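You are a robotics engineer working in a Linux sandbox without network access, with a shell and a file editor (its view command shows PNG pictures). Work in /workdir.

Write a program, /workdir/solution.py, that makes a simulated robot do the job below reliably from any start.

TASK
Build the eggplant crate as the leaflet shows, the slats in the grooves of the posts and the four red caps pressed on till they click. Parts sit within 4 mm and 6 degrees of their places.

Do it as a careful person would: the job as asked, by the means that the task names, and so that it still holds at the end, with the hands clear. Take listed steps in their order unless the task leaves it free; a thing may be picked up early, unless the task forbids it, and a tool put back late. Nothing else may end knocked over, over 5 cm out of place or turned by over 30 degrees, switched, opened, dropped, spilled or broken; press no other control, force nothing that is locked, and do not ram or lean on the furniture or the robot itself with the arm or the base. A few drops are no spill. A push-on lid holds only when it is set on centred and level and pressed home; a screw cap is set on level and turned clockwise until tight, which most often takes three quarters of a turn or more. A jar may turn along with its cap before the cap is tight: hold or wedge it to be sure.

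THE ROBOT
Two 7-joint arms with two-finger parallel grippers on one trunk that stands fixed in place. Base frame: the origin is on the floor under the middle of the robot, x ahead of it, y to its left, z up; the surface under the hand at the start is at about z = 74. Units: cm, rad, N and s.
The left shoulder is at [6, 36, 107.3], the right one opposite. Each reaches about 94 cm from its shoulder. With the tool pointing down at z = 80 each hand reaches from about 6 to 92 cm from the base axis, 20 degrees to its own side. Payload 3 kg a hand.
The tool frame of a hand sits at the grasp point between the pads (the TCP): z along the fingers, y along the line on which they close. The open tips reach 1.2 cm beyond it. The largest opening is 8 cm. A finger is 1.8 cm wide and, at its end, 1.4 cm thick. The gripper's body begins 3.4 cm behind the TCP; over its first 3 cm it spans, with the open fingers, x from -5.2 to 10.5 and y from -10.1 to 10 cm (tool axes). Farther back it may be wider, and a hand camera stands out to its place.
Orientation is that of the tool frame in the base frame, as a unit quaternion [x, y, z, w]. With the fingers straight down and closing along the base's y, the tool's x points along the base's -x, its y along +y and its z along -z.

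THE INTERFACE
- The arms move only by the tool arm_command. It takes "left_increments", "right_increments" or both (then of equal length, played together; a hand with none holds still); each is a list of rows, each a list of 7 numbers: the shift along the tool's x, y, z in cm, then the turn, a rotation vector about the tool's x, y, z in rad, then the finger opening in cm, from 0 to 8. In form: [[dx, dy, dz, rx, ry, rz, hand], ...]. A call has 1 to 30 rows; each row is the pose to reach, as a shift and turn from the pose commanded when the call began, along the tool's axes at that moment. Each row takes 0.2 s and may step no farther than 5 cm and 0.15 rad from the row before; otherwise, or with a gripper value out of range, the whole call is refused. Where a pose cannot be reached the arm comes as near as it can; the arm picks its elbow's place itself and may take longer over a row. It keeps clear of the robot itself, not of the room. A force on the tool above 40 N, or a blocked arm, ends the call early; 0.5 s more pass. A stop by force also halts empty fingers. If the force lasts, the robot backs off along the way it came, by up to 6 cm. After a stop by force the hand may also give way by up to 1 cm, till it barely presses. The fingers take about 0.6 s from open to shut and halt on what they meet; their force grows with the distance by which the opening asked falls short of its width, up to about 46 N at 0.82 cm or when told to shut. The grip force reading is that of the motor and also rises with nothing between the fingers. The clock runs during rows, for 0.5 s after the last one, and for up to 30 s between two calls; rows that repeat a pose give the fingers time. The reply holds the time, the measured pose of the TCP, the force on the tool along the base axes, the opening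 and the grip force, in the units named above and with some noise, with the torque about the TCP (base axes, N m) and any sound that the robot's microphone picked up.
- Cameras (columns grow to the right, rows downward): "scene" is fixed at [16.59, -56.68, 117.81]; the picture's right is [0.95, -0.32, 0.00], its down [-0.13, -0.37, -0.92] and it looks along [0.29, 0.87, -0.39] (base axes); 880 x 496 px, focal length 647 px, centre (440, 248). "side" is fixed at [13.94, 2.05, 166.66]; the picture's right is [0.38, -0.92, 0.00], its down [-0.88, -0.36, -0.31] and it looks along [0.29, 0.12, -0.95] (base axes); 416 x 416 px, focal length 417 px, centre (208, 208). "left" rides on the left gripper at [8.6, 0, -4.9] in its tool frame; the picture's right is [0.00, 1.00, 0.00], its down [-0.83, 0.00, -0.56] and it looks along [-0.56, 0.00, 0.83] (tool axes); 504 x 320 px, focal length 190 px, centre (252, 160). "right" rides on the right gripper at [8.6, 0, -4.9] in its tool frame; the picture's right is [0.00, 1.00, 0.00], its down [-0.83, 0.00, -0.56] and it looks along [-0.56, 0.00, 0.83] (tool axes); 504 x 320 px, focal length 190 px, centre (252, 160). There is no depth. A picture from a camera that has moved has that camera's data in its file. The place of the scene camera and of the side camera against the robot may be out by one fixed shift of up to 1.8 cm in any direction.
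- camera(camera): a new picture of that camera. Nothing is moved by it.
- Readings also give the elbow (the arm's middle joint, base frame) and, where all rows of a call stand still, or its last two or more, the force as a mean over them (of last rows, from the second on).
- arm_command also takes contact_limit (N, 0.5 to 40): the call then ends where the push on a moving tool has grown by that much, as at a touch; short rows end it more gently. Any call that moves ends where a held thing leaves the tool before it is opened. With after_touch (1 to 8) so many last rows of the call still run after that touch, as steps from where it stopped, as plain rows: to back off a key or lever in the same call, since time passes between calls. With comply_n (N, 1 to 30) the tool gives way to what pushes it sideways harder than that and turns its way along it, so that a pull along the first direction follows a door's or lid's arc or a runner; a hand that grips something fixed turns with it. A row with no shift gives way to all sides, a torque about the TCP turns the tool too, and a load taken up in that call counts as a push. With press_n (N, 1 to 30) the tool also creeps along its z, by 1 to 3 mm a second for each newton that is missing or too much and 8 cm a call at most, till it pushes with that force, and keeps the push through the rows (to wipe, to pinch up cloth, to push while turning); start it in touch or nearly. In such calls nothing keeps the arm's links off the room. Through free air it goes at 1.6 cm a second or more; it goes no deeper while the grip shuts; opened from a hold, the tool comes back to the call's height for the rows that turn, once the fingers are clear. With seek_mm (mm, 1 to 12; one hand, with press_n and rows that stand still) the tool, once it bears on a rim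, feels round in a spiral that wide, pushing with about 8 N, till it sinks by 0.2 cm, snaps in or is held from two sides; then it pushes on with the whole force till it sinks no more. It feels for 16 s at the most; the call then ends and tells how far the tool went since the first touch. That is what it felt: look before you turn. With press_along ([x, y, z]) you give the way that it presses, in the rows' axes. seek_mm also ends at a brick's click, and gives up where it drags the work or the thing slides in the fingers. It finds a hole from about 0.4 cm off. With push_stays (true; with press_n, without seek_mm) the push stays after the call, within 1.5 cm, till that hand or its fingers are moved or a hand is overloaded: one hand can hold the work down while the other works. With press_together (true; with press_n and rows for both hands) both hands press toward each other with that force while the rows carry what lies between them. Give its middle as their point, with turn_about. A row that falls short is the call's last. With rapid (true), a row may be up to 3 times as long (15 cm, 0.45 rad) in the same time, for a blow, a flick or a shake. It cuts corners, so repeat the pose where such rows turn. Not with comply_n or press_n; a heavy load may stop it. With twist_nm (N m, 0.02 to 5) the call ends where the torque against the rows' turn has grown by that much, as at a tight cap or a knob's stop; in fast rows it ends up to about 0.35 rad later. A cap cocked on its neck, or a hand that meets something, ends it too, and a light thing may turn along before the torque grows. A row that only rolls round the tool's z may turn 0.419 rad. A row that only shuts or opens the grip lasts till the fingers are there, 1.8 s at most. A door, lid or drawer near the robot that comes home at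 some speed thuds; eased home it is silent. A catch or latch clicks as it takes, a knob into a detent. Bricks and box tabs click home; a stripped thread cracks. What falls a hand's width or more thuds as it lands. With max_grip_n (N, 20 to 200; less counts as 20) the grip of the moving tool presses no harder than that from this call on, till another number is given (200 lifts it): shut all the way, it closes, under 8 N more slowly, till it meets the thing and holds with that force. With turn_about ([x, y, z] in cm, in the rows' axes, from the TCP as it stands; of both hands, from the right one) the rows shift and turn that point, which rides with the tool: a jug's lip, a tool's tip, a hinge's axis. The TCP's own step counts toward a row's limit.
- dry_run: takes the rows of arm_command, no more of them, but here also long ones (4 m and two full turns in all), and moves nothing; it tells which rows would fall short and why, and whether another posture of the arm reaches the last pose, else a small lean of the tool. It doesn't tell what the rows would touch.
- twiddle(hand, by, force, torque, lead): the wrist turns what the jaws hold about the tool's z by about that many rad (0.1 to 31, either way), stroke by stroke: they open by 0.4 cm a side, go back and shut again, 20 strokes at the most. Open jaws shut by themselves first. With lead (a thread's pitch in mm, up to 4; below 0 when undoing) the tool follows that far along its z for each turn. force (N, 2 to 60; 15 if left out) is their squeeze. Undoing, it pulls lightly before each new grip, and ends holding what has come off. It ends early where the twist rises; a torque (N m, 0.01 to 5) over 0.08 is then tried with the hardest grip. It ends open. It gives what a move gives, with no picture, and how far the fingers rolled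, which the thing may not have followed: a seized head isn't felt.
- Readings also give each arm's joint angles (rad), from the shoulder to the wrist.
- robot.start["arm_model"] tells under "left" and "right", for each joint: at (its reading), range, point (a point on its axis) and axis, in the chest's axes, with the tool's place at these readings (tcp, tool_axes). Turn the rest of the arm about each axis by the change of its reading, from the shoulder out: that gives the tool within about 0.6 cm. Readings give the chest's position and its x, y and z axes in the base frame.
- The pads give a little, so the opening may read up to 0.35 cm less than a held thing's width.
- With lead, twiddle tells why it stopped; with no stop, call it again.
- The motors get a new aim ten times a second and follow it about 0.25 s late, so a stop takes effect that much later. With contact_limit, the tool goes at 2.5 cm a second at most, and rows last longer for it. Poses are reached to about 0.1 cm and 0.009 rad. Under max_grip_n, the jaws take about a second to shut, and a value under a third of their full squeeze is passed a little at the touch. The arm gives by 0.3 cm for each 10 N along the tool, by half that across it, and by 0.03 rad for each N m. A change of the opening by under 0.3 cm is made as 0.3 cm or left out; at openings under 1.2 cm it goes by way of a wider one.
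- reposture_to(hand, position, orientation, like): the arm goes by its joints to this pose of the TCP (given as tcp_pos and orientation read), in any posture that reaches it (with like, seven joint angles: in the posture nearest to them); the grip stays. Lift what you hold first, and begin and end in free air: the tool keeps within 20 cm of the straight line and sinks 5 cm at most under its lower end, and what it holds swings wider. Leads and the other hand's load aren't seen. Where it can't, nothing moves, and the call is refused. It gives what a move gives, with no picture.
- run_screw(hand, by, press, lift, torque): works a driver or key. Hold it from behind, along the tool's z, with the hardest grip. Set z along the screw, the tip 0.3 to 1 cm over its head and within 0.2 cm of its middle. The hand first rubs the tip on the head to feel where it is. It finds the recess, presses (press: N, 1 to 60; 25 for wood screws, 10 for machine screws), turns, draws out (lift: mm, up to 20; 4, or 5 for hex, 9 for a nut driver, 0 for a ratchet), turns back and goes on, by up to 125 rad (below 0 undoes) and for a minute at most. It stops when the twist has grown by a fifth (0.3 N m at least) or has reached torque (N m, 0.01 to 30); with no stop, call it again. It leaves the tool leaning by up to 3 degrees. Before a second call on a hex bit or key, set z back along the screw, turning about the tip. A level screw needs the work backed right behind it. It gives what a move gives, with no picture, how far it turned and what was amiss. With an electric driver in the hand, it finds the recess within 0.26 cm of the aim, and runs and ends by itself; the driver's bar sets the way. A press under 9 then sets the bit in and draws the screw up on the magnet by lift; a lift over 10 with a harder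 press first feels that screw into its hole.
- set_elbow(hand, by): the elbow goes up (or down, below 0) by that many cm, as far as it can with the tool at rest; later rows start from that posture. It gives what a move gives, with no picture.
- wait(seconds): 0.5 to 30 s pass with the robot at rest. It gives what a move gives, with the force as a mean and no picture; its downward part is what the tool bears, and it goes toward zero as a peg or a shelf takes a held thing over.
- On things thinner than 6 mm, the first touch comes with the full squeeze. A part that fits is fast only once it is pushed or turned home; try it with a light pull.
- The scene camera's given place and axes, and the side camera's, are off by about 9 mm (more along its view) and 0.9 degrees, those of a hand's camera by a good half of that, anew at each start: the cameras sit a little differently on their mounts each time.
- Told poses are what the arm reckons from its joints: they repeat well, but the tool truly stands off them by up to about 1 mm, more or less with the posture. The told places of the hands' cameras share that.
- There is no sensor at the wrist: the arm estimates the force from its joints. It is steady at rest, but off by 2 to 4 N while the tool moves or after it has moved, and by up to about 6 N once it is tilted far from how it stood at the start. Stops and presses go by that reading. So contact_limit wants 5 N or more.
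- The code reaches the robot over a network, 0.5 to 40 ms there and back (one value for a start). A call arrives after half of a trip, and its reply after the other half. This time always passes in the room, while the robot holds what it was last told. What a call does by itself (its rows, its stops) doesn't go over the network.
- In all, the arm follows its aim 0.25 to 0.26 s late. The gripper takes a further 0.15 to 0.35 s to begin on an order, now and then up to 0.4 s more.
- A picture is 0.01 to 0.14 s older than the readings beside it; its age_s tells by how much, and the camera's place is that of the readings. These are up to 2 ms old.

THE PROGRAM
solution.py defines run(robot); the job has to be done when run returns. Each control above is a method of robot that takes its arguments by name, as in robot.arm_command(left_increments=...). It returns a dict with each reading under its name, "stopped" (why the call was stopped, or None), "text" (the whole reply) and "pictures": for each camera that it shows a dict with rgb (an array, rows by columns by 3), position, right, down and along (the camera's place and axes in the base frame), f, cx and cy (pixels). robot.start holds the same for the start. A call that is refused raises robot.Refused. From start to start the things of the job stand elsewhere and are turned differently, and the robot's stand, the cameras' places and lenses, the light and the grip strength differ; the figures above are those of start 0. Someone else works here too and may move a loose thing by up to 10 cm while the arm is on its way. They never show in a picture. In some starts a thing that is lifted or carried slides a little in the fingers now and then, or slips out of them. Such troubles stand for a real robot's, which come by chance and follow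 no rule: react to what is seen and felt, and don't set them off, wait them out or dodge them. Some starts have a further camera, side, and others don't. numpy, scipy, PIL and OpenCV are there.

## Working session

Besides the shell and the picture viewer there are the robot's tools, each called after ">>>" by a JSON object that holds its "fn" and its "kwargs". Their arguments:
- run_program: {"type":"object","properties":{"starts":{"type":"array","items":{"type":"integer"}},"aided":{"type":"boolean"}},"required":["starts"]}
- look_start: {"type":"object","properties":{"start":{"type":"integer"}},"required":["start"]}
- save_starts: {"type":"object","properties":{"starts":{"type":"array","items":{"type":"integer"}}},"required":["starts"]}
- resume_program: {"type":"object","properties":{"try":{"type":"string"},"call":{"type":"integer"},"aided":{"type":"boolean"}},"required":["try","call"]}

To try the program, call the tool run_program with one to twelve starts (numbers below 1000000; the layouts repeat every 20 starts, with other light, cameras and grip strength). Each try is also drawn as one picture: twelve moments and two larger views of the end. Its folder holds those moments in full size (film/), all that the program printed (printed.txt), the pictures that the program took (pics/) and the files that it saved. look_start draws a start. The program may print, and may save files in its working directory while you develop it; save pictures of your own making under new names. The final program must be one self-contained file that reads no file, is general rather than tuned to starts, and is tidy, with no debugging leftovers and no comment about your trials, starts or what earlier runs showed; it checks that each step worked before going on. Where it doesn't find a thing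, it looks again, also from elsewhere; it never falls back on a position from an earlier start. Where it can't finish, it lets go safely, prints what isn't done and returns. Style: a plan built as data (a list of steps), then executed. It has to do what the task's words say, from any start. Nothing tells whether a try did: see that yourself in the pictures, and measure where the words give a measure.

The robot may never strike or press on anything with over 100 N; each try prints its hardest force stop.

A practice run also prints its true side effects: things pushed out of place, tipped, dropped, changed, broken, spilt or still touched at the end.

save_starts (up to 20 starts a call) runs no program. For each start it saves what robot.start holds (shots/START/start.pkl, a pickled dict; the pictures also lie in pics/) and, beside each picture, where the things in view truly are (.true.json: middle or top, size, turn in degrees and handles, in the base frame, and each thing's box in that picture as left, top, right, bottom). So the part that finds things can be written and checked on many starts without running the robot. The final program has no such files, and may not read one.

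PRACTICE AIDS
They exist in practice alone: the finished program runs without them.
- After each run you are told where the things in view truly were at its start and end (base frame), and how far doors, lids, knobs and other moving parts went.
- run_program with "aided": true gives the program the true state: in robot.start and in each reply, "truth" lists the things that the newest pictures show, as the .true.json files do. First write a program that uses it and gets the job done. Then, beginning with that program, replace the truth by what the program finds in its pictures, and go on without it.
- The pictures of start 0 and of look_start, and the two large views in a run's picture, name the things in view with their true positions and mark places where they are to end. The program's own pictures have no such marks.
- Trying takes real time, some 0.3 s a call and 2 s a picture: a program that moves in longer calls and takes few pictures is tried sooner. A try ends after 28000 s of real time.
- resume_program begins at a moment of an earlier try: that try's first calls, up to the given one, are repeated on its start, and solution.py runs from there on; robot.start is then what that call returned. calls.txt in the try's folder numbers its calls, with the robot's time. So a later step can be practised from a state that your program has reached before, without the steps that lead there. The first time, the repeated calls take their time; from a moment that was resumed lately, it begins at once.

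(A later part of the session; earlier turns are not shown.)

```bash
cd /workdir && cat parts/g_job.py
```

```text
# ------------------------------------------------------------------ knowing what is where

IN_RACK = (0.2, 0.2, 0.03, 0.02, 0.02, 0.05)
IN_SOCKET = (0.06, 0.06, 0.01, 0.005, 0.005, 0.04)
AS_GRIPPED = (0.5, 0.05, 0.5, 0.005, 0.012, 0.01)
IN_HAND = (0.5, 0.05, 0.5, 0.005, 0.1, 0.01)
IN_HAND_ROUGHLY = (0.5, 0.2, 0.5, 0.2, 0.1, 0.1)
ON_TABLE = (1.0, 1.0, 0.02, 0.005, 0.005, 0.2)
LOOSE = (0.5, 0.5, 0.5, 0.15, 0.15, 0.15)
FREE = (0.3, 0.3, 0.3, 0.05, 0.05, 0.05)
STILL = (0.1, 0.1, 0.1, 0.01, 0.01, 0.01)

PARKED = tool_pose(42, -42, 106, 50, -10)
HIGH_UP = [tool_pose(44, 18, 110, 0, 20), tool_pose(60, 18, 110, 0, 15)]
HOVER = 2.2                             # a load is measured this far over where it first meets its seat
ALL_ROUND = ((0, 10), (65, 20), (-60, 5), (-120, 10), (-180, 25))


class Scene:
    """The two arms, and what they have seen."""

    def __init__(self, robot):
        self.wall = np.array([0, 1.0, 52.0])        # its normal, and how far it is from the origin
        self.left, self.right = Arm(robot, 'left', self.wall), Arm(robot, 'right', self.wall)
        self.left.other, self.right.other = self.right, self.left
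        self.fixtures = {}          # floor, racks and leaflet by kind
        self.parts = []
        self.base = {}              # part -> the floor or rack that it stands in
        self.homes = {}             # slat rack -> where it stood at first
        self.seated = {}            # seat's name -> part
        self.edge = 45.0            # the x at which the table begins
        self.asides = itertools.cycle((0, -1, 1))       # a look that is repeated is taken from elsewhere
        self.level = TABLE          # the height that the hands keep above, higher while parts may lie anywhere
        self.surveyed = False
        self.unsure = False         # whether things may have moved since they were last looked at

    def things(self, without=()):
        return [thing for thing in [*self.fixtures.values(), *self.parts] if thing not in without]

    def relief(self, *without):
        vice = [self.right.hand] if self.right.load else []
        return Relief(self.things((*without, self.left.load)) + vice, self.wall, self.level)

    def with_contents(self, thing):
        return [thing] + [part for part in self.parts if self.base.get(part) is thing]

    def with_riders(self, rack):
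        """A rack with all that stands in it or lies on it."""
        half, loose = rack.shape.corners[:, :2].max(0), [part for part in self.parts if part not in self.base and part is not self.right.load]
        return self.with_contents(rack) + [part for part in loose if (abs(apply(inv(rack.pose), part.middle)[:2]) < half).all()]

    def missing(self):
        return [kind for kind, (count, _) in KIT.items() for _ in range(count - sum(part.kind == kind for part in self.parts))]

    def in_crate(self, part):
        return (abs(apply(inv(self.fixtures['floor'].pose) @ part.pose, part.shape.points)[:, :2]) < (10.7, 7.4)).all(1).any()

    def on_table(self, points):
        """Whether something with these points lies safely on the free part of the table."""
        return points[:, 0].mean() > self.edge + 3 and 0 < (self.wall[2] - points[:, :2] @ self.wall[:2]).min() < WORK_WIDTH

    def astray(self, part):
        """Whether a part is anywhere but in a rack, in its seat or, if it is a cap, upright beside the crate."""
        return part not in self.base and (part.kind != 'cap' or lean_of(part.pose) > 10 or self.in_crate(part))

    def seat_pose(self, seat):
        """Where the seat is now: slats and caps go by the posts as these truly stand."""
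        pose = self.fixtures[seat.base].pose @ seat.pose if seat.base else seat.pose
        posts = [self.seated[name].pose for name in seat.posts if name in self.seated]
        if len(posts) == 1 and seat.kind == 'cap':
            return posts[0] @ shift(z=POST_HEIGHT - CAP_DEPTH)
        if len(posts) == 2:
            a, b = (apply(inv(pose) @ post, (0, 0, POST_HEIGHT)) for post in posts)
            return pose @ upright(*(a + b)[:2] / 2, 0, np.degrees(np.arctan((b - a)[1] / (b - a)[0])))
        return pose

    def upon(self, seat):
        """The filled seats whose parts are held by the part in this seat, or lie on it."""
        later = [other for other in SEATS[SEATS.index(seat) + 1:] if other.name in self.seated and other.posts]
        return [other for other in later if seat.name in other.posts or set(other.posts) <= set(seat.posts)]

    def pinned(self, part):
        """Whether a part can't have left its seat: it is a cap that has clicked, or another part keeps it there."""
        return any(self.seated.get(seat.name) is part and (part.kind == 'cap' or self.upon(seat)) for seat in SEATS)

    def sits_in(self, part, seat):
        middle = shift(*part.shape.middle)
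        gaps = [apart(self.seat_pose(seat) @ stance @ twirl @ middle, part.pose @ middle) for stance in seat.stances for twirl in seat.turns]
        near = any(distance < 0.35 and angle < 5.5 for distance, angle in gaps)
        return part.kind == seat.kind and near and not (seat in SEATS and is_askew(part))

    # ---- looking

    def view_of(self, arm, point, distance, yaw, pitch):
        """A picture of the point from about this far and this way round, or None if the hand can't get there."""
        relief, axes = self.relief(), tool_pose(0, 0, 0, yaw, pitch)
        goal = shift(*(point - apply(axes @ MOUNT, (0, 0, distance)))) @ axes
        hand, inward = arm.outline(8), unit(np.array([50, 20 * arm.sign]) - goal[:2, 3])
        for way in range(0, 15, 2):
            pose = shift(*way * inward) @ goal
            pose = raised(pose, max(relief.rise(apply(pose, hand), 2.5) + 2.5, 0))
            if arm.ease(pose) > 0.2 and relief.wall_gap(apply(pose, hand)) > 2.5 and arm.get_to(pose, relief, 8):
                return arm.look()
        return None

    def views_of(self, arm, point, distance, angles=ALL_ROUND, aside=0):
        return [view for view in [self.view_of(arm, point, distance, yaw + 20 * aside, pitch) for yaw, pitch in angles] if view]

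    def watch(self):
        """Brings the right hand's camera to where it sees the left hand's load from the side."""
        arm, relief, load = self.right, self.relief(), self.left.load
        options = []
        for yaw, distance in itertools.product(range(0, 111, 10), (22, 25, 28, 31, 35)):
            axes = tool_pose(0, 0, 0, yaw, -35)
            pose = shift(*(load.middle - 1.5 * UP - apply(axes @ MOUNT, (0, 0, distance)))) @ axes
            options.append((distance / (abs(axes[:3, 0] @ self.left.pose[:3, 1]) + 0.3) + 0.05 * abs(yaw - 70), pose))
        with suppress(Trouble):
            for _, pose in sorted(options, key=lambda option: option[0]) if not arm.load else ():
                roomy = arm.ease(pose) > 0.2 and relief.rise(apply(pose, arm.outline(8)), 1.5) < -2
                if roomy and arm.gap_to_other([raised(pose, z) for z in (0, 5, 10)], 8) > 3 and arm.get_to(pose, relief, 8, berth=2.5):
                    return

    def best_of(self, views, things, poses, play, reaches=(3, 2), far=0, pivot=None):
        """Fits things as one body, starting with the first at each of the poses; keeps the fit that the views bear out best."""
        pivot = shift(*things[0].shape.middle * (play in (LOOSE, FREE, STILL))) if pivot is None else pivot
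        group, tried = Group(things, play, things[0].pose @ pivot), []
        for pose in poses:
            group.move_to(pose @ pivot)
            group.origin = group.pivot
            fit(views, [group], self.things(), reaches, far=far)
            share, length = support(views, things, self.things(), creases=True)
            share *= play != LOOSE or things[0].kind not in KIT or self.could_lie(things[0])
            tried.append(((share - 0.6) * length if share > 0.6 else share - 1, share, group.pivot))
        _, share, pose = max(tried, key=lambda result: result[0])
        group.move_to(pose)
        return share

    def refine(self, views, part):
        """Measures a part in its rack; a post may face any of four ways."""
        turns = QUARTERS if part.kind == 'post' else (0,)
        return self.best_of(views, [part], [part.pose @ turn('z', angle) for angle in turns], IN_RACK)

    def locate(self, views, fixture):
        """Measures the floor or a rack with what stands in it, and tries round about if it isn't where it was thought to be."""
        things, pose = self.with_contents(fixture), fixture.pose
        share = self.best_of(views, things, [pose], STANDING, (4, 4, 3, 2), 8)
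        for enough, steps in ((0.68, (0, -1.5, 1.5)), (0.45, range(-9, 10, 3))):
            if share < enough:
                poses = [shift(x, y) @ pose @ turn('z', yaw) for x in steps for y in steps for yaw in (0, -8, 8)]
                share = self.best_of(views, things, [fixture.pose] + poses, STANDING, (4, 3, 2), 12)

    def locate_leaflet(self, views):
        """Measures the leaflet, whose printed frame and long lower edge are easily mistaken."""
        leaflet = self.fixtures['leaflet']
        for across, along, yaws in (((0,), range(-18, 19, 2), (0,)), ((0, -0.8, 0.8), (0, -0.8, 0.8), (0, -2.5, 2.5))):
            poses = [leaflet.pose @ shift(x, y) @ turn('z', yaw) for x in across for y in along for yaw in yaws]
            share = self.best_of(views, [leaflet], poses, STANDING, (6, 4, 3, 2))
        if share < 0.55:
            raise Trouble('the leaflet cannot be made out')

    def track(self, views, fixture):
        things = self.with_contents(fixture)
        fit(views, [Group(things, STANDING)], self.things(), (4, 3, 2), far=8)
        if support(views, things, self.things())[0] < 0.5:
            self.locate(views, fixture)
        if support(views, things, self.things())[0] < 0.5:
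            raise Trouble(f'the {fixture.kind} is not where it was')

    def stands_flat(self, fixture):
        """Whether a look shows that the floor or a rack still stands on the table."""
        things, before = self.with_contents(fixture), fixture.pose
        share = self.best_of([self.left.look()], things, [before], LOOSE, (6, 4, 3, 2), 10)
        risen = apply(fixture.pose, fixture.shape.corners)[:, 2].max() - apply(before, fixture.shape.corners)[:, 2].max()
        Group(things, RIGID).move_to(before)
        return share > 0.55 and risen < 0.8

    def side_view(self, fixture):
        """A picture from the right hand, with its camera's place set by the fixture."""
        view = self.right.look()
        view.lens = copy.copy(view.lens)
        fit([view], [Group(self.with_contents(fixture), RIGID)], self.things(), (4, 3, 2), view.lens, 6)
        return view

    def measure_load(self, own, side, firm):
        """Measures how the load sits in the fingers, from the hand's own view and from the side."""
        arm = self.left
        part, pivot, play = arm.load, inv(arm.hold), IN_HAND if firm else IN_HAND_ROUGHLY
        if self.best_of([own, side], [part], [part.pose], AS_GRIPPED if firm else play, (3, 2), 0, pivot) < 0.8:
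            slides = [turn(axis, angle) for axis in ('y' if firm else 'xy') for angle in (0, *range(-51, 52, 6))]
            slides += [shift(x, 0, z) for x in (-0.6, 0, 0.6) for z in (-0.6, 0, 0.6)]
            first = part.pose
            self.best_of([own, side], [part], [own.tool @ slide @ arm.hold for slide in slides], play, (4, 3, 2), 8, pivot)
            self.best_of([own, side], [part], [first, part.pose], AS_GRIPPED if firm else play, (3, 2), 0, pivot)
        arm.hold = inv(own.tool) @ part.pose

    # ---- the first look round

    def survey(self):
        if self.surveyed:
            return
        self.right.go(PARKED)
        self.right.trail, self.parts, self.base, views, aside = [], [], {}, [], next(self.asides)
        for pose in HIGH_UP:
            self.left.go(shift(y=7 * aside) @ pose, opening=8)
            views.append(self.left.look())
        balance(views)
        likely = self.find_fixtures(views)
        floor = self.fixtures['floor']
        views += self.views_of(self.left, floor.pose[:3, 3], 22, ((0, 0), (70, 25), (-90, 0), (-180, 25), (-135, 0), (-45, 30)))
        for kind in RACKS:
            views += self.views_of(self.left, self.fixtures[kind].pose[:3, 3], 24, [(-20, 15)])
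        if calibrate(views, [Group([floor], STANDING)], self.things()) < 0.7:
            raise Trouble('the floor cannot be made out')
        for kind in RACKS:
            rack, *parts = self.with_contents(self.fixtures[kind])
            self.best_of(views, [rack, *parts], likely[kind], STANDING, (4, 4, 3, 2), 8)
            self.locate(views, rack)
            if np.mean([self.refine(views, part) for part in parts]) < 0.7:
                raise Trouble(f'the {kind} cannot be made out')
        self.locate_leaflet(views)
        overhead = Overhead(views)
        self.wall[:], self.edge = overhead.wall(self.fixtures['long rack'].pose[1, 3] + 5), overhead.near_edge()
        self.homes = {self.fixtures[kind]: self.fixtures[kind].pose for kind in ('long rack', 'short rack')}
        for cap in self.unknown_caps(views):
            self.settle(views, cap)
            self.parts.append(cap)
        self.calibrate_right()
        self.surveyed = True

    def calibrate_right(self):
        rack = self.fixtures['short rack']
        self.left.travel(tool_pose(42, 34, 104), self.relief())
        views = self.views_of(self.right, rack.pose[:3, 3], 24, ((0, 0), (130, 20), (70, -20)))
        groups = [Group(self.with_contents(self.fixtures[kind]), RIGID) for kind in ('short rack', 'floor')]
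        calibrate(views, groups, self.things())
        self.right.retrace()

    def find_fixtures(self, views):
        """Finds floor, racks and leaflet roughly. Gives for each the likeliest poses."""
        overhead, likely = Overhead(views), {}
        free = np.ones(overhead.grid.shape[:2], bool)
        for kind, look in LOOKS.items():
            allowed = free
            if kind == 'leaflet':
                way = overhead.grid - self.fixtures['floor'].pose[:2, 3]
                allowed = (way[..., 0] > 5) & (way[..., 0] < 35) & (abs(way[..., 1]) < 25)
            likely[kind] = [pose for _, pose in overhead.search(look, allowed)]
            pose = likely[kind][0]
            self.fixtures[kind] = Thing(kind, pose)
            free = free & (np.linalg.norm(overhead.grid - pose[:2, 3], axis=2) > 10)
            for held, place in RACKS.get(kind, []):
                self.parts.append(Thing(held, pose @ place))
                self.base[self.parts[-1]] = self.fixtures[kind]
        self.wall[:] = overhead.wall(self.fixtures['long rack'].pose[1, 3] + 5)
        return likely

    def unknown_caps(self, views):
        """Finds by their colour the caps, other than those known, that stand on the table or on the plate of the posts' rack."""
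        leaflet = self.fixtures['leaflet']
        for view in views:
            _, _, stats, centres = cv2.connectedComponentsWithStats((colours(view)['red'] > 0.5).astype(np.uint8))
< truncated lines 264-622 >
...h turns it on edge."""
        left, right, part = self.left, self.right, self.left.load
        right.retrace()
        left.travel(seat.pose @ twirl @ inv(left.hold), self.relief(), ways=self.ways_round(left.aim, seat.pose))
        right.go(seat.tool @ shift(z=-12))
        self.measure_load(left.look(), right.look(), self.firm)
        left.go(left.true_to(seat.pose @ twirl @ inv(left.hold)), 1.0)
        right.go(seat.tool @ shift(z=-4), 2.0, opening=2.6)
        if not right.go(right.true_to(seat.tool), 0.5, contact_limit=8):
            raise Trouble(f'the right hand met the {part.kind}')
        right.grip(0)
        if abs(right.width - 0.7) > 0.3:
            right.grip(2.6)
            raise Trouble(f'the right hand missed the {part.kind}')
        right.load, right.hold = part, inv(seat.tool) @ seat.pose @ twirl
        self.let_go()
        right.go(VICE)

    def bring(self, choice):
        """Carries out a choice. False if there is none."""
        if not choice.part:
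            return False
        if not self.left.load:
            self.take(choice.part, choice.grip)
        try:
            (self.hand_over if isinstance(choice.seat, Vice) else self.set_in)(choice.seat, choice.twirl)
        finally:
            if self.left.load:
                self.misses.append(self.seat_pose(choice.seat) @ choice.twirl @ choice.grip.tool)
        return True

    # ---- making room

    def slide(self, thing, goals):
        """Slides a rack over the table, or the divider along its slot, to the first of the goals for which the hand has room."""
        arm, moved = self.left, self.with_riders(thing) if thing.kind in RACKS else [thing]
        here, there = self.relief(*[thing][thing.kind in RACKS:]), self.relief(*moved)

        def cost(grip, pose, relief):
            return tightness(relief, apply(pose @ grip.tool, hand_skin(grip.opening))) + strain(arm, pose @ grip.tool, 10)

        grips = [(grip.cost + cost(grip, thing.pose, here) + self.failed_before(thing.pose @ grip.tool), grip) for grip in GRIPS[thing.kind]]
        grips = [(first, grip) for first, grip in grips if first < np.inf]
        for goal in goals if grips else ():
            total, grip = min(((first + cost(grip, goal, there), grip) for first, grip in grips), key=lambda option: option[0])
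            if total < np.inf:
                step = inv(thing.pose) @ goal
                hold = self.grasp(thing, grip)
                arm.go(arm.true_to(thing.pose @ step @ inv(hold)), 0.4, contact_limit=15)
                Group(moved, RIGID).move_to(arm.pose @ hold)
                self.unsure |= moved != self.with_contents(thing)
                self.let_go()
                self.track([arm.look()], self.base.get(thing, thing))
                return True
        return False

    def shift_divider(self, parts, seat, limit):
        """Slides the divider half out of its slot, for it stands in the hand's way to the short slats."""
        rack = self.fixtures['short rack']
        for divider in [part for part in self.with_contents(rack) if part.kind == 'divider' and seat.kind == 'short slat']:
            start, relief, options = divider.pose, self.relief(rack, divider), []
            for x in (-4.6, 4.6):
                divider.pose = start @ shift(*(inv(start) @ rack.pose @ (x, 0, 0, 1))[:1])
                if relief.rise(apply(divider.pose, divider.shape.points), 0.5) < 0:
                    costs = [self.choose([part], [seat]).cost for part in parts]
                    options += [(np.minimum(costs, 20).sum(), divider.pose)] * int(min(costs) < limit - 1)
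            divider.pose = start
            return self.slide(divider, [goal for _, goal in sorted(options, key=lambda option: option[0])])
        return False

    def rack_goals(self, rack, *without):
        """The poses to which a rack can slide, the nearest first."""
        relief, foot, options = self.relief(*self.with_riders(rack), *without), rack.shape.points + 0.2 * UP, []
        for x, y, yaw in itertools.product(range(-6, 7, 2), range(-7, 8), (0, -10, 10, -20, 20)):
            way = [shift(k * x, k * y) @ rack.pose @ turn('z', k * yaw) for k in (0.5, 1)]
            if all(relief.rise(points, 0.5) < 0 < relief.wall_gap(points) - 0.5 and self.on_table(points) for points in (apply(T, foot) for T in way)):
                options.append((np.hypot(x, y) + 0.12 * abs(yaw), way[-1]))
        return [goal for _, goal in sorted(options, key=lambda option: option[0])]

    def pull_away(self, part):
        """Slides a slat rack away from a part that lies near it or, if the part lies on it, from what bars the way there."""
        outline = cKDTree(apply(part.pose, part.shape.points)[:, :2])
        for rack in self.homes:
            def gap(pose):
                return min(outline.query(apply(pose, rack.shape.points)[:, :2])[0].min(), 7)
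            if part in self.with_riders(rack):
                return self.shift_rack(rack, {part: loose_grips(part, Relief(self.with_riders(rack), self.wall))[:30]})
            goals = [goal for goal in self.rack_goals(rack, part) if gap(goal) > gap(rack.pose) + 2] if gap(rack.pose) < 5 else []
            if self.slide(rack, sorted(goals, key=lambda goal: -gap(goal))):
                self.unsure = True
                return True
        return False

    def shift_rack(self, rack, grips):
        """Slides the rack a little, to where the hand has room to take more of some parts on it. grips: those for each part."""
        relief = self.relief(*self.with_riders(rack))

        def within_reach(goal):
            def roomy(part, grip):
                tool = goal @ inv(rack.pose) @ part.pose @ grip.approach
                return tightness(relief, apply(tool, hand_skin(grip.opening))) == 0 and self.left.ease(tool) > 0.2
            return sum(any(roomy(part, grip) for grip in grips[part]) for part in grips)

        goals, now = self.rack_goals(rack), within_reach(rack.pose)
        counts = sorted({len(grips), now + 1}, reverse=True)
        return self.slide(rack, (goal for count in counts if count > now for goal in goals if within_reach(goal) >= count))

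    def drag(self, part, margin, flat=True):
        """Drags a part under the fingertips, this far clear of other things, till there is room to take it: lying flat, or as it is."""
        arm, relief, alone, after = self.left, self.relief(part), Relief([part], self.wall), lying(part) if flat else part
        points, hand, yaw = apply(part.pose, part.shape.points), hand_skin(0), heading(part)
        grips = loose_grips(after, Relief([after], self.wall))
        takes = [grip for grip in grips if grip.firm][:40:3] if flat else grips[:300:5]

        @lru_cache(maxsize=None)
        def clear(x, y):
            there = points + (x, y, 0)
            return self.on_table(there + (3 * (x > 0.5), 0, 0)) and relief.rise(there, margin if np.hypot(x, y) > 3 else 0) < 0.25

        @lru_cache(maxsize=None)
        def roomy(x, y):
            there = shift(x, y) @ after.pose
            return (not flat or relief.rise(apply(there, part.shape.points), 0.5) < 0.1) and any(
                arm.ease(there @ grip.approach) > 0.6 and tightness(relief, apply(there @ grip.approach, hand_skin(grip.opening + 1))) == 0
                for grip in takes)

        for headroom, touch in itertools.product((14, 6), touches(part, alone)) if shortest_way(yaw, clear, roomy) else ():
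            def passable(x, y):
                return clear(x, y) and strain(arm, shift(x, y) @ touch, 6) + tightness(relief, apply(shift(x, y) @ touch, hand)) < np.inf
            free = strain(arm, touch, 6, headroom) + tightness(relief, apply(touch, hand)) + self.failed_before(touch) < np.inf
            way = free and shortest_way(yaw, passable, roomy)
            if way:
                self.misses.append(touch)
                arm.travel(raised(touch, 3), self.relief(), 0, onward=3)
                if not arm.go(raised(touch, -1.5), 0.4, contact_limit=7):
                    arm.move([T @ arm.aim for T in way], press_n=10, press_along=arm.downward)
                    part.pose = shift(*(arm.pose - touch)[:2, 3]) @ part.pose
                self.unsure = True
                return True
        return False

    def unbuild(self, stray):
        """Takes one of the parts of the crate that bar the hand's way to a stray part back to its rack."""
        def within_reach(without):
            return any(strain(self.left, stray.pose @ grip.approach, 7, 14) < np.inf for grip in loose_grips(stray, self.relief(*without)))

        capped = [('post', *name[1:]) for name in self.seated if name[0] == 'cap']
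        slatted = [post for seat in SEATS if seat.name in self.seated for post in seat.posts]
        removable = [self.seated[seat.name] for seat in SEATS if seat.name in self.seated and not set(seat.posts) & set(capped)
                     and not (seat.name in slatted and capped)]
        if within_reach([]) or not within_reach(removable):
            return False
        for part in list(removable):
            others = [other for other in removable if other is not part]
            removable = others if within_reach(others) else removable
        held = [seat for seat in SEATS if self.seated.get(seat.name) in removable][-1]
        part = self.seated[[held, *self.upon(held)][-1].name]
        return self.bring(self.choose([part], [seat for seat in self.spare_seats(part) if seat.base]))

    # ---- the steps

    def fetch(self, parts, seat):
        """Takes one of some awkwardly placed parts to the seat, back to its rack, or a step nearer to that."""
        def seats(part):
            barred = any(self.astray(other) and self.in_crate(other) for other in self.parts if other is not part)
            return [seat] * (part.kind == seat.kind and not barred) + self.spare_seats(part)

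        return any(self.bring(self.choose([part], seats(part), any_grip=True)) for part in parts)

    def free(self, part):
        """Does one thing toward making room to take a stray part."""
        return self.drag(part, 0.5) or self.unbuild(part) or self.pull_away(part) or self.drag(part, 0) or self.drag(part, 0, flat=False)

    def advance(self, seat):
        """Does one thing toward filling the seat: first of all it sees to the stray parts. False if nothing can be done."""
        strays = [part for part in self.parts if self.astray(part) and (part.kind != 'cap' or seat.kind == 'cap' or self.in_crate(part))]
        strays.sort(key=lambda part: (part.kind == 'post' and lean_of(part.pose) < 10, -part.middle[2]))
        if any(self.fetch([part], seat) or self.free(part) for part in strays):
            return True
        if any(self.in_crate(part) for part in strays):
            return False
        parts = [part for part in self.parts if part.kind == seat.kind and part not in self.seated.values() and not self.astray(part)]
        choice = self.choose(parts, [seat])
        if choice.cost > 7 and parts and seat.kind.endswith('slat'):
            easy = dict.fromkeys(parts, [grip for grip in GRIPS[seat.kind] if grip.cost < 0.6])
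            if self.shift_divider(parts, seat, choice.cost) or self.shift_rack(self.base[parts[0]], easy):
                return True
        return self.bring(choice) or self.fetch(parts, seat) or any(self.free(part) for part in parts if part not in self.base)

    def fit_part(self, seat):
        """Fills the seat, and before it any earlier one that has been emptied again."""
        if seat.name in self.seated:
            return
        for _ in range(14):
            if self.unsure and not self.right.load:
                self.take_stock()
            empty = [other for other in SEATS[:SEATS.index(seat) + 1] if other.name not in self.seated]
            if not empty:
                self.misses = []
                return
            if not self.advance(empty[0]):
                break
        self.misses = []
        raise Trouble(f'no {empty[0].kind} can be brought to its place')

    def restore_racks(self):
        for rack, home in self.homes.items():
            distance, angle = apart(rack.pose, home)
            if distance > 2.5 or angle > 15:
                goals = [(np.dot(apart(goal, home), (1, 0.2)), goal) for goal in self.rack_goals(rack)]
                self.slide(rack, [goal for off, goal in sorted(goals, key=lambda option: option[0]) if off < distance + 0.2 * angle - 1])

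    def check_divider(self):
        """Looks into the crate once more, for the divider may have tipped while the caps were pressed on."""
        floor, divider = self.fixtures['floor'], self.seated['divider', ]
        self.right.retrace()
        views = self.views_of(self.left, floor.middle + 3 * UP, 22, ALL_ROUND[:3])
        self.track(views, floor)
        if self.still_there(views, divider) < 0.55:
            self.note_loose(divider)
            raise Trouble('the divider does not stand upright')

    def clear_hands(self):
        self.right.retrace()
        self.left.travel(tool_pose(42, 25, 106), self.relief(), 8)

    def recover(self):
        """After a mishap: puts down what the left hand still holds, and looks at everything again."""
        arm, part = self.left, self.left.load
        if part:
            arm.go(raised(arm.aim, 3), 1.0)
            self.right.retrace()
            grip = Grip(inv(arm.hold), np.eye(4), arm.width, arm.width + 1.2, 0, self.firm)
            seats = [seat for seat in self.spare_seats(part) if not (self.firm and isinstance(seat, Vice))]
            if not self.bring(self.destination(part, grip, seats, self.relief())):
                raise Trouble(f'there is no place to put the {part.kind}')
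        if self.surveyed:
            self.take_stock()

    def give_up(self):
        """Sets down what the hands hold where they are, and tells what isn't done."""
        for arm in (self.left, self.right):
            with suppress(Trouble):
                if arm.load:
                    arm.go(raised(arm.aim, TABLE - arm.aim[2, 3]), 0.5, contact_limit=7)
                    arm.load = None
                    arm.grip(min(arm.width + 1.2, 8))
                    arm.go(raised(arm.aim, 12), 1.5)
        with suppress(Trouble):
            self.clear_hands()
        print('Not done:', ', '.join(seat.kind for seat in SEATS if seat.name not in self.seated) or 'clearing the hands')


def run(robot):
    job, mishaps, most_seated = Job(robot), 0, 0
    while mishaps < MAX_MISHAPS:
        try:
            if mishaps:
                job.recover()
            for name, *arguments in PLAN:
                getattr(job, name)(*arguments)
            return
        except (Trouble, robot.Refused) as trouble:
            print('Mishap:', trouble)
            mishaps = 1 if len(job.seated) > most_seated else mishaps + 1
            most_seated = max(most_seated, len(job.seated))
    job.give_up()
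```

```bash
cd /workdir && sed -n 262,450p parts/g_job.py
```

```text
        for view in views:
            _, _, stats, centres = cv2.connectedComponentsWithStats((colours(view)['red'] > 0.5).astype(np.uint8))
            for area, centre in zip(stats[1:, cv2.CC_STAT_AREA], centres[1:]):
                spot = view.on_level(centre, TABLE + 1.2)
                size = area * (apply(inv(view.pose), spot)[2] / view.focal) ** 2
                caps = [part for part in self.parts if part.kind == 'cap']
                known = view.covered(spot[None], [leaflet, *caps])[0] or any(np.linalg.norm(cap.middle - spot) < 2.6 for cap in caps)
                cap, poses = Thing('cap', np.eye(4)), [upright(*spot[:2], TABLE + 0.1, yaw) for yaw in (0, 30, 60)]
                if 4 < size < 30 and not known and self.best_of(views, [cap], poses, LOOSE, (8, 6, 4, 3, 2)) > 0.55:
                    yield cap

    def settle(self, views, cap):
        """Sets a cap that stands nearly upright level on what is under it, unless the views speak against that."""
        if lean_of(cap.pose) < 12:
            leaning, share = cap.pose, support(views, [cap], self.things(), creases=True)[0]
            under = Relief(self.things([cap]), self.wall).rise(np.array([[*cap.pose[:2, 3], 0]]), 0)
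            if self.best_of(views, [cap], [upright(*cap.pose[:2, 3], under, yaw_of(cap.pose))], STANDING) < share - 0.06 and lean_of(leaning) > 5:
                cap.pose = leaning

    # ---- looking again after a mishap

    def take_stock(self):
        """Checks that all is still where it was, and finds again what isn't."""
        arm, spot, aside = self.left, np.r_[self.left.pose[:2, 3], TABLE + 2], next(self.asides) if self.missing() else 0
        risen = arm.go(raised(arm.aim, np.clip(104 - arm.aim[2, 3], 0, 6)), 1.5)
        self.right.retrace()
        if not risen:
            self.level = TABLE
            arm.travel(HIGH_UP[0], self.relief())
        self.level = TABLE + 14
        views = self.views_of(arm, spot, 26)
        for pose in HIGH_UP[:0 if self.right.load else 2]:
            arm.travel(pose, self.relief(), 8)
            views.append(arm.look())
        self.drop_absent(views)
        for fixture in [None, *(self.fixtures[kind] for kind in ('floor', *RACKS))]:
            if self.missing():
                more = self.views_of(arm, fixture.middle, 28, aside=aside) if fixture else []
                self.search(more + views[-2:] if more else views)
        self.level, found = TABLE, len(self.parts)
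        for part in [part for part in self.parts if part not in self.base and part is not self.right.load]:
            if self.astray(part):
                self.inspect(part)
        self.unsure = len(self.parts) < found

    def still_there(self, views, part):
        """How well the views bear out that a part is where it was."""
        before, middle, seated = part.pose, shift(*part.shape.middle), part in self.seated.values()
        leans = (0, -10, 10) if self.base.get(part) in self.homes else (0,)
        poses = leanings(part.kind, before) if seated else [before @ turn('x', lean) for lean in leans]
        share = self.best_of(views, [part], poses, FREE) * (not (seated and is_askew(part)))
        distance, angle = apart(before @ middle, part.pose @ middle)
        part.pose = before
        return share * (distance < 0.35 and angle < 6 and not (part.kind == 'cap' and is_reversed(views, part, self.things())))

    def drop_absent(self, views):
        """Measures floor and racks anew, and forgets the parts that aren't where they were."""
        for kind in ('floor', *RACKS):
            self.locate(views, self.fixtures[kind])
        near_crate = []
        for part in sorted(self.parts, key=lambda part: -part.pose[2, 3]):
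            if part is self.right.load or self.pinned(part):
                continue
            share, enough = self.still_there(views, part), 0.62
            if part in self.seated.values() and share < 0.7:
                near_crate = near_crate or self.views_of(self.left, self.fixtures['floor'].middle + 3 * UP, 25)
                share, enough = self.still_there(near_crate or views, part), 0.55
            if share < enough:
                self.forget(part)

    def note_seated(self, views, part, seat):
        self.base[part], in_crate = self.fixtures[seat.base], seat in SEATS
        if in_crate:
            self.seated[seat.name] = part
        pose = min((self.seat_pose(seat) @ twirl for twirl in seat.turns), key=lambda pose: apart(pose, part.pose)[1])
        poses = [pose] if part.kind == 'post' else [self.seat_pose(seat) @ stance for stance in seat.stances]
        self.best_of(views, [part], poses, IN_SOCKET if in_crate else IN_RACK)

    def note_loose(self, part):
        self.base.pop(part, None)
        self.seated = {name: other for name, other in self.seated.items() if other is not part}

    def forget(self, part):
        self.parts.remove(part)
        self.note_loose(part)

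    def search(self, views):
        """Searches the views for the missing parts; if there are several, each once more with the others in their places."""
        wanted = [Thing(kind, np.eye(4)) for kind in self.missing()]
        for part in wanted * min(len(wanted), 2):
            poses = [part.pose] if part in self.parts else []
            self.parts = [other for other in self.parts if other is not part]
            poses += self.vacancies(part) + poses_along(edge_cloud(views, self.things(), KIT[part.kind][1]), part.kind, self.things())
            poses += [cap.pose for cap in self.unknown_caps(views)] if part.kind == 'cap' else []
            if poses and self.best_of(views, [part], poses, LOOSE, (4, 3, 2, 2)) > 0.55 and self.orient(views, part) > 0.68:
                self.parts.append(part)
                if part.kind == 'cap':
                    self.settle(views, part)

    def vacancies(self, part, within=np.inf):
        """The poses of the empty seats in the crate that the part could be in, as far as they are this near to it."""
        seats = [seat for seat in SEATS if seat.kind == part.kind and seat.name not in self.seated and set(seat.posts) <= set(self.seated)]
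        poses = [pose for seat in seats for pose in leanings(part.kind, self.seat_pose(seat))]
        return [pose for pose in poses if np.linalg.norm(apply(pose, part.shape.middle) - part.middle) < within
                and overlap(part.shape, pose, self.things([part])) < 0.4]

    def orient(self, views, part):
        """Tries the ways in which a part could lie that look nearly the same. Gives how well the views bear it out."""
        share = self.best_of(views, [part], [part.pose @ twirl for twirl in MISTAKABLE[part.kind]], LOOSE, (3, 3, 2))
        if part.kind == 'cap' and is_reversed(views, part, self.things()):
            self.best_of(views, [part], [part.pose @ turns_of('cap', (0,), (180,))[0]], FREE)
        return share

    def could_lie(self, part):
        """Whether a part rests on something other than the leaflet, and doesn't reach into anything."""
        gap = -depth_in(self.things([part, self.fixtures['leaflet']]), apply(part.pose, part.shape.points)).max()
        return gap < 1.0 and overlap(part.shape, part.pose, self.things([part])) < 0.4

    def inspect(self, part):
        """Measures a stray part from near by; it may turn out to have fallen into a seat."""
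        views = self.views_of(self.left, part.middle, 19)
        self.best_of(views, [part], [part.pose] + self.vacancies(part, 2), LOOSE, (4, 3, 2), 6)
        if self.orient(views, part) < 0.62:
            self.forget(part)
            return
        for seat in SEATS + rack_seats(part.kind):
            if part.kind != 'cap' and seat.name not in self.seated and self.sits_in(part, seat):
                self.note_seated(views, part, seat)


# ------------------------------------------------------------------ the job

Choice = namedtuple('Choice', 'cost part grip seat twirl', defaults=(np.inf, None, None, None, None))


class Job(Scene):
    def __init__(self, robot):
        super().__init__(robot)
        self.misses = []            # tool poses at which taking or setting has failed of late
        self.firm = True            # whether the left hand's load sits square in the fingers

    # ---- choosing

    def failed_before(self, tool):
        """What speaks against a tool pose at or near which things have failed; after twice it isn't tried again."""
        times = sum(np.exp(-distance / 3 - angle / 15) for distance, angle in (apart(tool, T) for T in self.misses))
        return 8 * times if times < 1.5 else np.inf

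    def destination(self, part, grip, seats, relief, limit=np.inf):
        """The best of the seats for a part that is held in this way."""
        best, yaw, corners = Choice(limit), coordinates(part.pose @ grip.tool)[3], hand_shape(round(grip.width + 1.2, 1)).corners
        for seat in [seat for seat in seats if seat.cost < limit and (grip.firm or not seat.base)]:
            pose = self.seat_pose(seat)
            for twirl in seat.turns:
                put = pose @ twirl @ grip.tool
                possible = seat.cost < best.cost and (corners @ put[2, :3]).min() + put[2, 3] + seat.may_fall > TABLE + 0.2
                cost = seat.cost + strain(self.left, put, seat.entry + HOVER) + self.failed_before(put) if possible else np.inf
                if cost < best.cost:
                    cost += abs(wrap(coordinates(put)[3] - yaw)) / 180 + seat.release(relief, put, grip.width + 1.2)[0]
                if cost < best.cost:
                    best = Choice(cost, part, grip, seat, twirl)
        return best

    def choose(self, parts, seats, any_grip=False):
        """The best way to take one of the parts and bring it to one of the seats."""
        best = Choice()
        for part in parts:
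            relief = self.relief(part)
            burden = 10 * relief.buries(part)
            for grip in loose_grips(part, self.relief()) if any_grip else GRIPS[part.kind]:
                if burden + grip.cost >= best.cost:
                    break
                take = part.pose @ grip.approach
                cost, held = burden + grip.cost + tightness(relief, apply(take, hand_skin(grip.opening))), take @ inv(grip.tool)
                if part in self.base and lean_of(held) > 7.5:
                    cost += tightness(relief, apply(righted(held) @ grip.tool, hand_skin(grip.width))) / 3 if lean_of(held) < 13 else np.inf
                if cost < best.cost and part.shape.depth(apply(grip.tool, BODY_SKIN)).max() < -0.4:
                    cost += strain(self.left, take, 7, 14) + self.failed_before(take)
                    choice = self.destination(part, grip, seats, relief, best.cost - cost) if cost < best.cost else Choice()
                    if choice.part:
                        best = choice._replace(cost=cost + choice.cost)
        return best

    def spare_seats(self, part):
        """Where a part can be put for the time being."""
        relief, seats = self.relief(part), []
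        for seat in rack_seats(part.kind):
            points = apply(self.seat_pose(seat), part.shape.points)
            if self.relief(part, self.fixtures[seat.base]).rise(points, 0.5) < 0 and not (part in self.base and self.sits_in(part, seat)):
```

```bash
cd /workdir && sed -n 450,625p parts/g_job.py
```

```text
            if self.relief(part, self.fixtures[seat.base]).rise(points, 0.5) < 0 and not (part in self.base and self.sits_in(part, seat)):
                seats.append(seat)
        if part.kind in ('long slat', 'short slat', 'divider') and not self.right.load:
            seats += [Vice(part.kind, roll) for roll in (-90, -60, -120, -30)]
        for spot in relief.free_spots(part.shape.radius + 0.5, self.edge):
            for seat in table_seats(part.kind, spot):
                if part.kind == 'post':
                    again = seat.pose @ tool_pose(0, 0, 8.0, 0, -45)
                    seat.cost += min(tightness(relief, apply(raised(again, 0.6), hand_skin(3.7))) + strain(self.left, again), 12)
                seats.append(seat)
        return seats

    def ways_round(self, start, goal):
        """Two short ways (lists of x, y) from pose to pose that lead round the crate's front rather than over or behind it."""
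        floor, ways = self.fixtures['floor'].pose, []
        behind = 0, 4 * np.sign(apply(inv(floor), self.fixtures['leaflet'].middle)[1])
        corners = [apply(floor, (a * 15, b * 12, 0)) for a, b in CORNERS]
        for stops in itertools.chain(*(itertools.permutations(corners, count) for count in range(3))):
            ends = apply(inv(floor), [start[:3, 3], *stops, goal[:3, 3]])[:, :2]
            legs = [np.linspace(a, b, 30)[:, None] - behind for a, b in zip(ends, ends[1:])]
            over = [(abs(leg) < np.add(CORNER, [(-1, 3), (2, 6)])).all(2).sum(1).mean() for leg in legs]
            ways.append((np.linalg.norm(np.diff(ends, axis=0), axis=1) @ (1 + 2 * np.array(over)), [stop[:2] for stop in stops]))
        return [stops for _, stops in sorted(ways, key=lambda way: way[0])[:2]]

    # ---- taking and setting parts

    def grasp(self, thing, grip):
        """Looks at the thing from just over it and shuts the fingers on it. Gives its pose in the tool frame."""
        arm = self.left
        self.right.retrace()
        self.misses.append(thing.pose @ grip.approach)
        arm.travel(raised(thing.pose @ grip.approach, 5), self.relief(), grip.opening, onward=5)
        views, before = [arm.look()], thing.pose
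        if thing.kind in RACKS:
            self.track(views, thing)
        elif thing in self.base:
            self.track(views, self.base[thing])
            self.refine(views, thing)
        elif self.astray(thing):
            self.best_of(views, [thing], [before], STILL)
        else:
            self.best_of(views, [thing], [before], ON_TABLE, (4, 4, 3, 2), 12)
        if thing is not self.right.load and support(views, [thing], self.things())[0] < 0.48:
            thing.pose = before
            raise Trouble(f'the {thing.kind} is not where it was')
        goal = arm.true_to(thing.pose @ grip.approach)
        above, lowest = raised(goal, 3), raised(goal, -0.5 * grip.shallow)
        if not arm.move(line(arm.aim, above, 1.0) + [above] + line(above, lowest, 0.5), contact_limit=8):
            if not grip.shallow or arm.pose[2, 3] > goal[2, 3] + 0.15:
                raise Trouble(f'the fingers met something beside the {thing.kind}')
            arm.go(raised(arm.aim, 0.06))
        error = untwist(inv(arm.pose) @ thing.pose @ grip.approach)
        arm.grip(0)
        if arm.width < 0.45 or (grip.firm and abs(arm.width - grip.width) > 0.35):
            arm.grip(grip.opening)
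            raise Trouble(f'the fingers missed the {thing.kind}')
        self.misses.pop()
        return twist(error * (1, 0, 1, 0, 1, 0)) @ inv(grip.tool)

    def take(self, part, grip):
        """Lifts a part, and sets it down again if it is jammed so that the crate or a rack comes along."""
        arm, spot = self.left, apply(part.pose @ grip.tool, [(0, 0, 0)]) * (1, 1, 0) + (0, 0, TABLE + 0.3)
        tipped = part in self.base and lean_of(part.pose) > 7.5
        under = [rack for rack in self.homes if (tipped or self.astray(part)) and depth_in([rack], spot)[0] > 0]
        under = [] if self.right.load else under + [self.fixtures['floor']] * int(self.in_crate(part))
        arm.hold = self.grasp(part, grip)
        arm.load, self.firm, self.unsure = part, grip.firm, self.unsure or self.astray(part)
        self.note_loose(part)
        if self.right.load:
            self.right.load = None
            self.right.grip(2.6)
            self.right.go(VICE @ shift(z=-12), 2.0)
            self.right.trail = [PARKED]
            self.right.retrace()
        if tipped:
            arm.go(righted(arm.aim @ arm.hold) @ inv(arm.hold), 0.2)
        start = arm.aim
        arm.go(raised(start, 2.5), 0.6)
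        if not all(self.stands_flat(fixture) for fixture in under):
            arm.go(start, 0.3, contact_limit=8)
            self.misses.append(start)
            self.let_go()
            raise Trouble(f'the {part.kind} is jammed')

    def let_go(self):
        """Opens the left hand and draws it up, at first along the faces of its fingers."""
        arm = self.left
        arm.load = None
        arm.grip(min(round(arm.width, 1) + 1.2, 8))
        clear = shift(*3 * unit(UP - arm.aim[2, 1] * arm.aim[:3, 1])) @ arm.aim
        arm.move(line(arm.aim, clear, 1.5) + line(clear, raised(clear, 3), 1.5))

    def line_up(self, seat, twirl):
        """Brings the load over its seat and measures both, once more if it has turned in the fingers. Gives the tool's goal."""
        arm, base = self.left, self.fixtures[seat.base or 'floor']
        for _ in range(3):
            hold = arm.hold
            over = raised(self.seat_pose(seat) @ twirl @ inv(hold), seat.entry + HOVER)
            ways = self.ways_round(arm.aim, over) if seat.kind != 'post' else ()
            arm.travel(over, self.relief(), ways=ways, onward=seat.entry + HOVER - seat.may_fall)
            self.watch()
            own = arm.look()
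            if seat.base:
                self.track([own], base)
            side = self.side_view(base) if seat.base else self.right.look()
            if seat.posts:
                fit([own, side], [Group([self.seated[name]], IN_SOCKET) for name in seat.posts], self.things(), (2, 2))
            self.measure_load(own, side, self.firm)
            if apart(hold, arm.hold)[1] < 6:
                return self.seat_pose(seat) @ twirl @ inv(arm.hold)
            self.right.retrace()
        raise Trouble(f'the {seat.kind} does not stay put in the fingers')

    def lower_into(self, seat, twirl):
        """Lowers the load into its seat. False if it stuck on the way, and has been lifted off again."""
        arm, put = self.left, self.line_up(seat, twirl)
        relief, opening = self.relief(), round(arm.width + 1.2, 1)
        height = seat.release(relief, put, opening)[1]
        if seat in SEATS and relief.rise(apply(raised(put, height), hand_skin(opening)), 0.125) > 0.15:
            raise Trouble(f'the hand has no room to set the {seat.kind} in')
        way = max(seat.ways_in(self.seat_pose(seat), put), key=lambda way: (arm.ease(way[0]), arm.gap_to_other(way[:1], 0)))
        way = [raised(T, max(put[2, 3] + height - T[2, 3], 0)) for T in way]
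        arm.go(arm.true_to(way[0]), 0.5)
        *way, goal = (arm.true_to(T) for T in [*way, raised(put, height)])
        poses = line(arm.aim, way[0]) + [T for a, b in zip(way, way[1:]) for T in line(a, b, 0.15)] + line(way[-1], goal, 0.5)
        arm.move(poses, contact_limit=9)

        def stuck():
            return seat.base and not arm.clicked and arm.pose[2, 3] - goal[2, 3] > (0.55 if seat.kind == 'cap' else 0.4)

        if stuck() and seat.kind in ('post', 'cap'):
            arm.move([arm.aim], press_n=12, seek_mm=3, press_along=arm.downward)
        if not stuck():
            return True
        arm.go(raised(way[0], 4), 0.5)
        self.measure_load(arm.look(), self.side_view(self.fixtures[seat.base]), self.firm)
        self.right.retrace()
        return False

    def press_home(self):
        """Presses the held cap down, harder by steps, till it clicks."""
        arm = self.left
        if not arm.clicked:
            arm.move([arm.aim] * 10, press_n=30, press_along=arm.downward)
        if not arm.clicked:
            arm.go(raised(arm.aim, -0.6), 0.04, contact_limit=6)
        if not arm.clicked:
            arm.go(raised(arm.aim, -0.6), 0.2)
        return arm.clicked

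    def set_in(self, seat, twirl):
        """Puts the load in the seat, and checks that it stays there. A post that was set in from the side is looked at from above."""
        arm, part = self.left, self.left.load
        if not any(self.lower_into(seat, twirl) for _ in range(3)):
            raise Trouble(f'the {seat.kind} does not go in')
        if seat.kind == 'cap' and seat.base and not self.press_home():
            raise Trouble('the cap did not click')
        self.let_go()
        part.pose = self.seat_pose(seat) @ twirl
        if not seat.base or (part.kind == 'post' and lean_of(arm.pose) < 155):
            self.unsure = True
            return
        views = [arm.look()]
        if part.kind != 'cap':
            self.track(views, self.fixtures[seat.base])
            views.append(self.side_view(self.fixtures[seat.base]))
            share = self.best_of(views, [part], [pose @ twirl for pose in leanings(part.kind, self.seat_pose(seat))], FREE)
            if share < 0.6 or (seat in SEATS and not self.sits_in(part, seat)):
                raise Trouble(f'the {seat.kind} does not sit right')
        self.note_seated(views, part, seat)

    def hand_over(self, seat, twirl):
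        """Gives the load to the right hand, which turns it on edge."""
        left, right, part = self.left, self.right, self.left.load
        right.retrace()
        left.travel(seat.pose @ twirl @ inv(left.hold), self.relief(), ways=self.ways_round(left.aim, seat.pose))
```

```bash
cd /workdir && cat runs/047_start173/printed.txt | head -30; sed -n 325,375p runs/047_start173/calls.txt | cut -c1-260
```

```text
Mishap: the cap did not click
Mishap: the cap did not click
Mishap: the cap did not click
Mishap: the cap did not click
Mishap: the cap did not click
Mishap: the fingers met something beside the long slat
Mishap: the cap did not click
Mishap: the cap does not stay put in the fingers
Mishap: the cap did not click
Mishap: the cap did not click
Not done: cap, cap, cap, cap
325 698.8 s arm_command
326 704.9 s arm_command
327 706.7 s arm_command
328 708.8 s arm_command
329 708.8 s camera
330 709.3 s camera
331 715.2 s arm_command
332 715.3 s dry_run
333 719.5 s arm_command
334 719.5 s camera
335 722.9 s arm_command
336 724.8 s arm_command
337 726.7 s arm_command
338 726.9 s dry_run
339 733.0 s arm_command
340 733.2 s dry_run
341 738.8 s arm_command
342 738.8 s camera
343 739.2 s camera
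344 742.7 s arm_command
345 745.2 s arm_command
346 748.2 s arm_command
347 750.4 s arm_command
348 752.1 s arm_command
349 753.8 s arm_command
350 758.6 s arm_command
351 758.9 s dry_run
352 765.3 s arm_command
353 767.1 s arm_command
354 768.1 s reposture_to
355 769.1 s reposture_to
356 769.9 s reposture_to
357 770.9 s reposture_to
358 770.9 s dry_run
359 776.5 s arm_command
360 776.5 s camera
361 776.5 s camera
362 779.9 s arm_command
363 782.4 s arm_command
364 784.3 s arm_command
365 786.5 s arm_command
366 788.4 s arm_command
367 791.3 s arm_command
368 791.4 s dry_run
369 796.0 s arm_command
370 796.0 s camera
371 796.2 s dry_run
372 800.1 s arm_command
373 800.1 s camera
374 800.3 s dry_run
375 805.9 s arm_command
```

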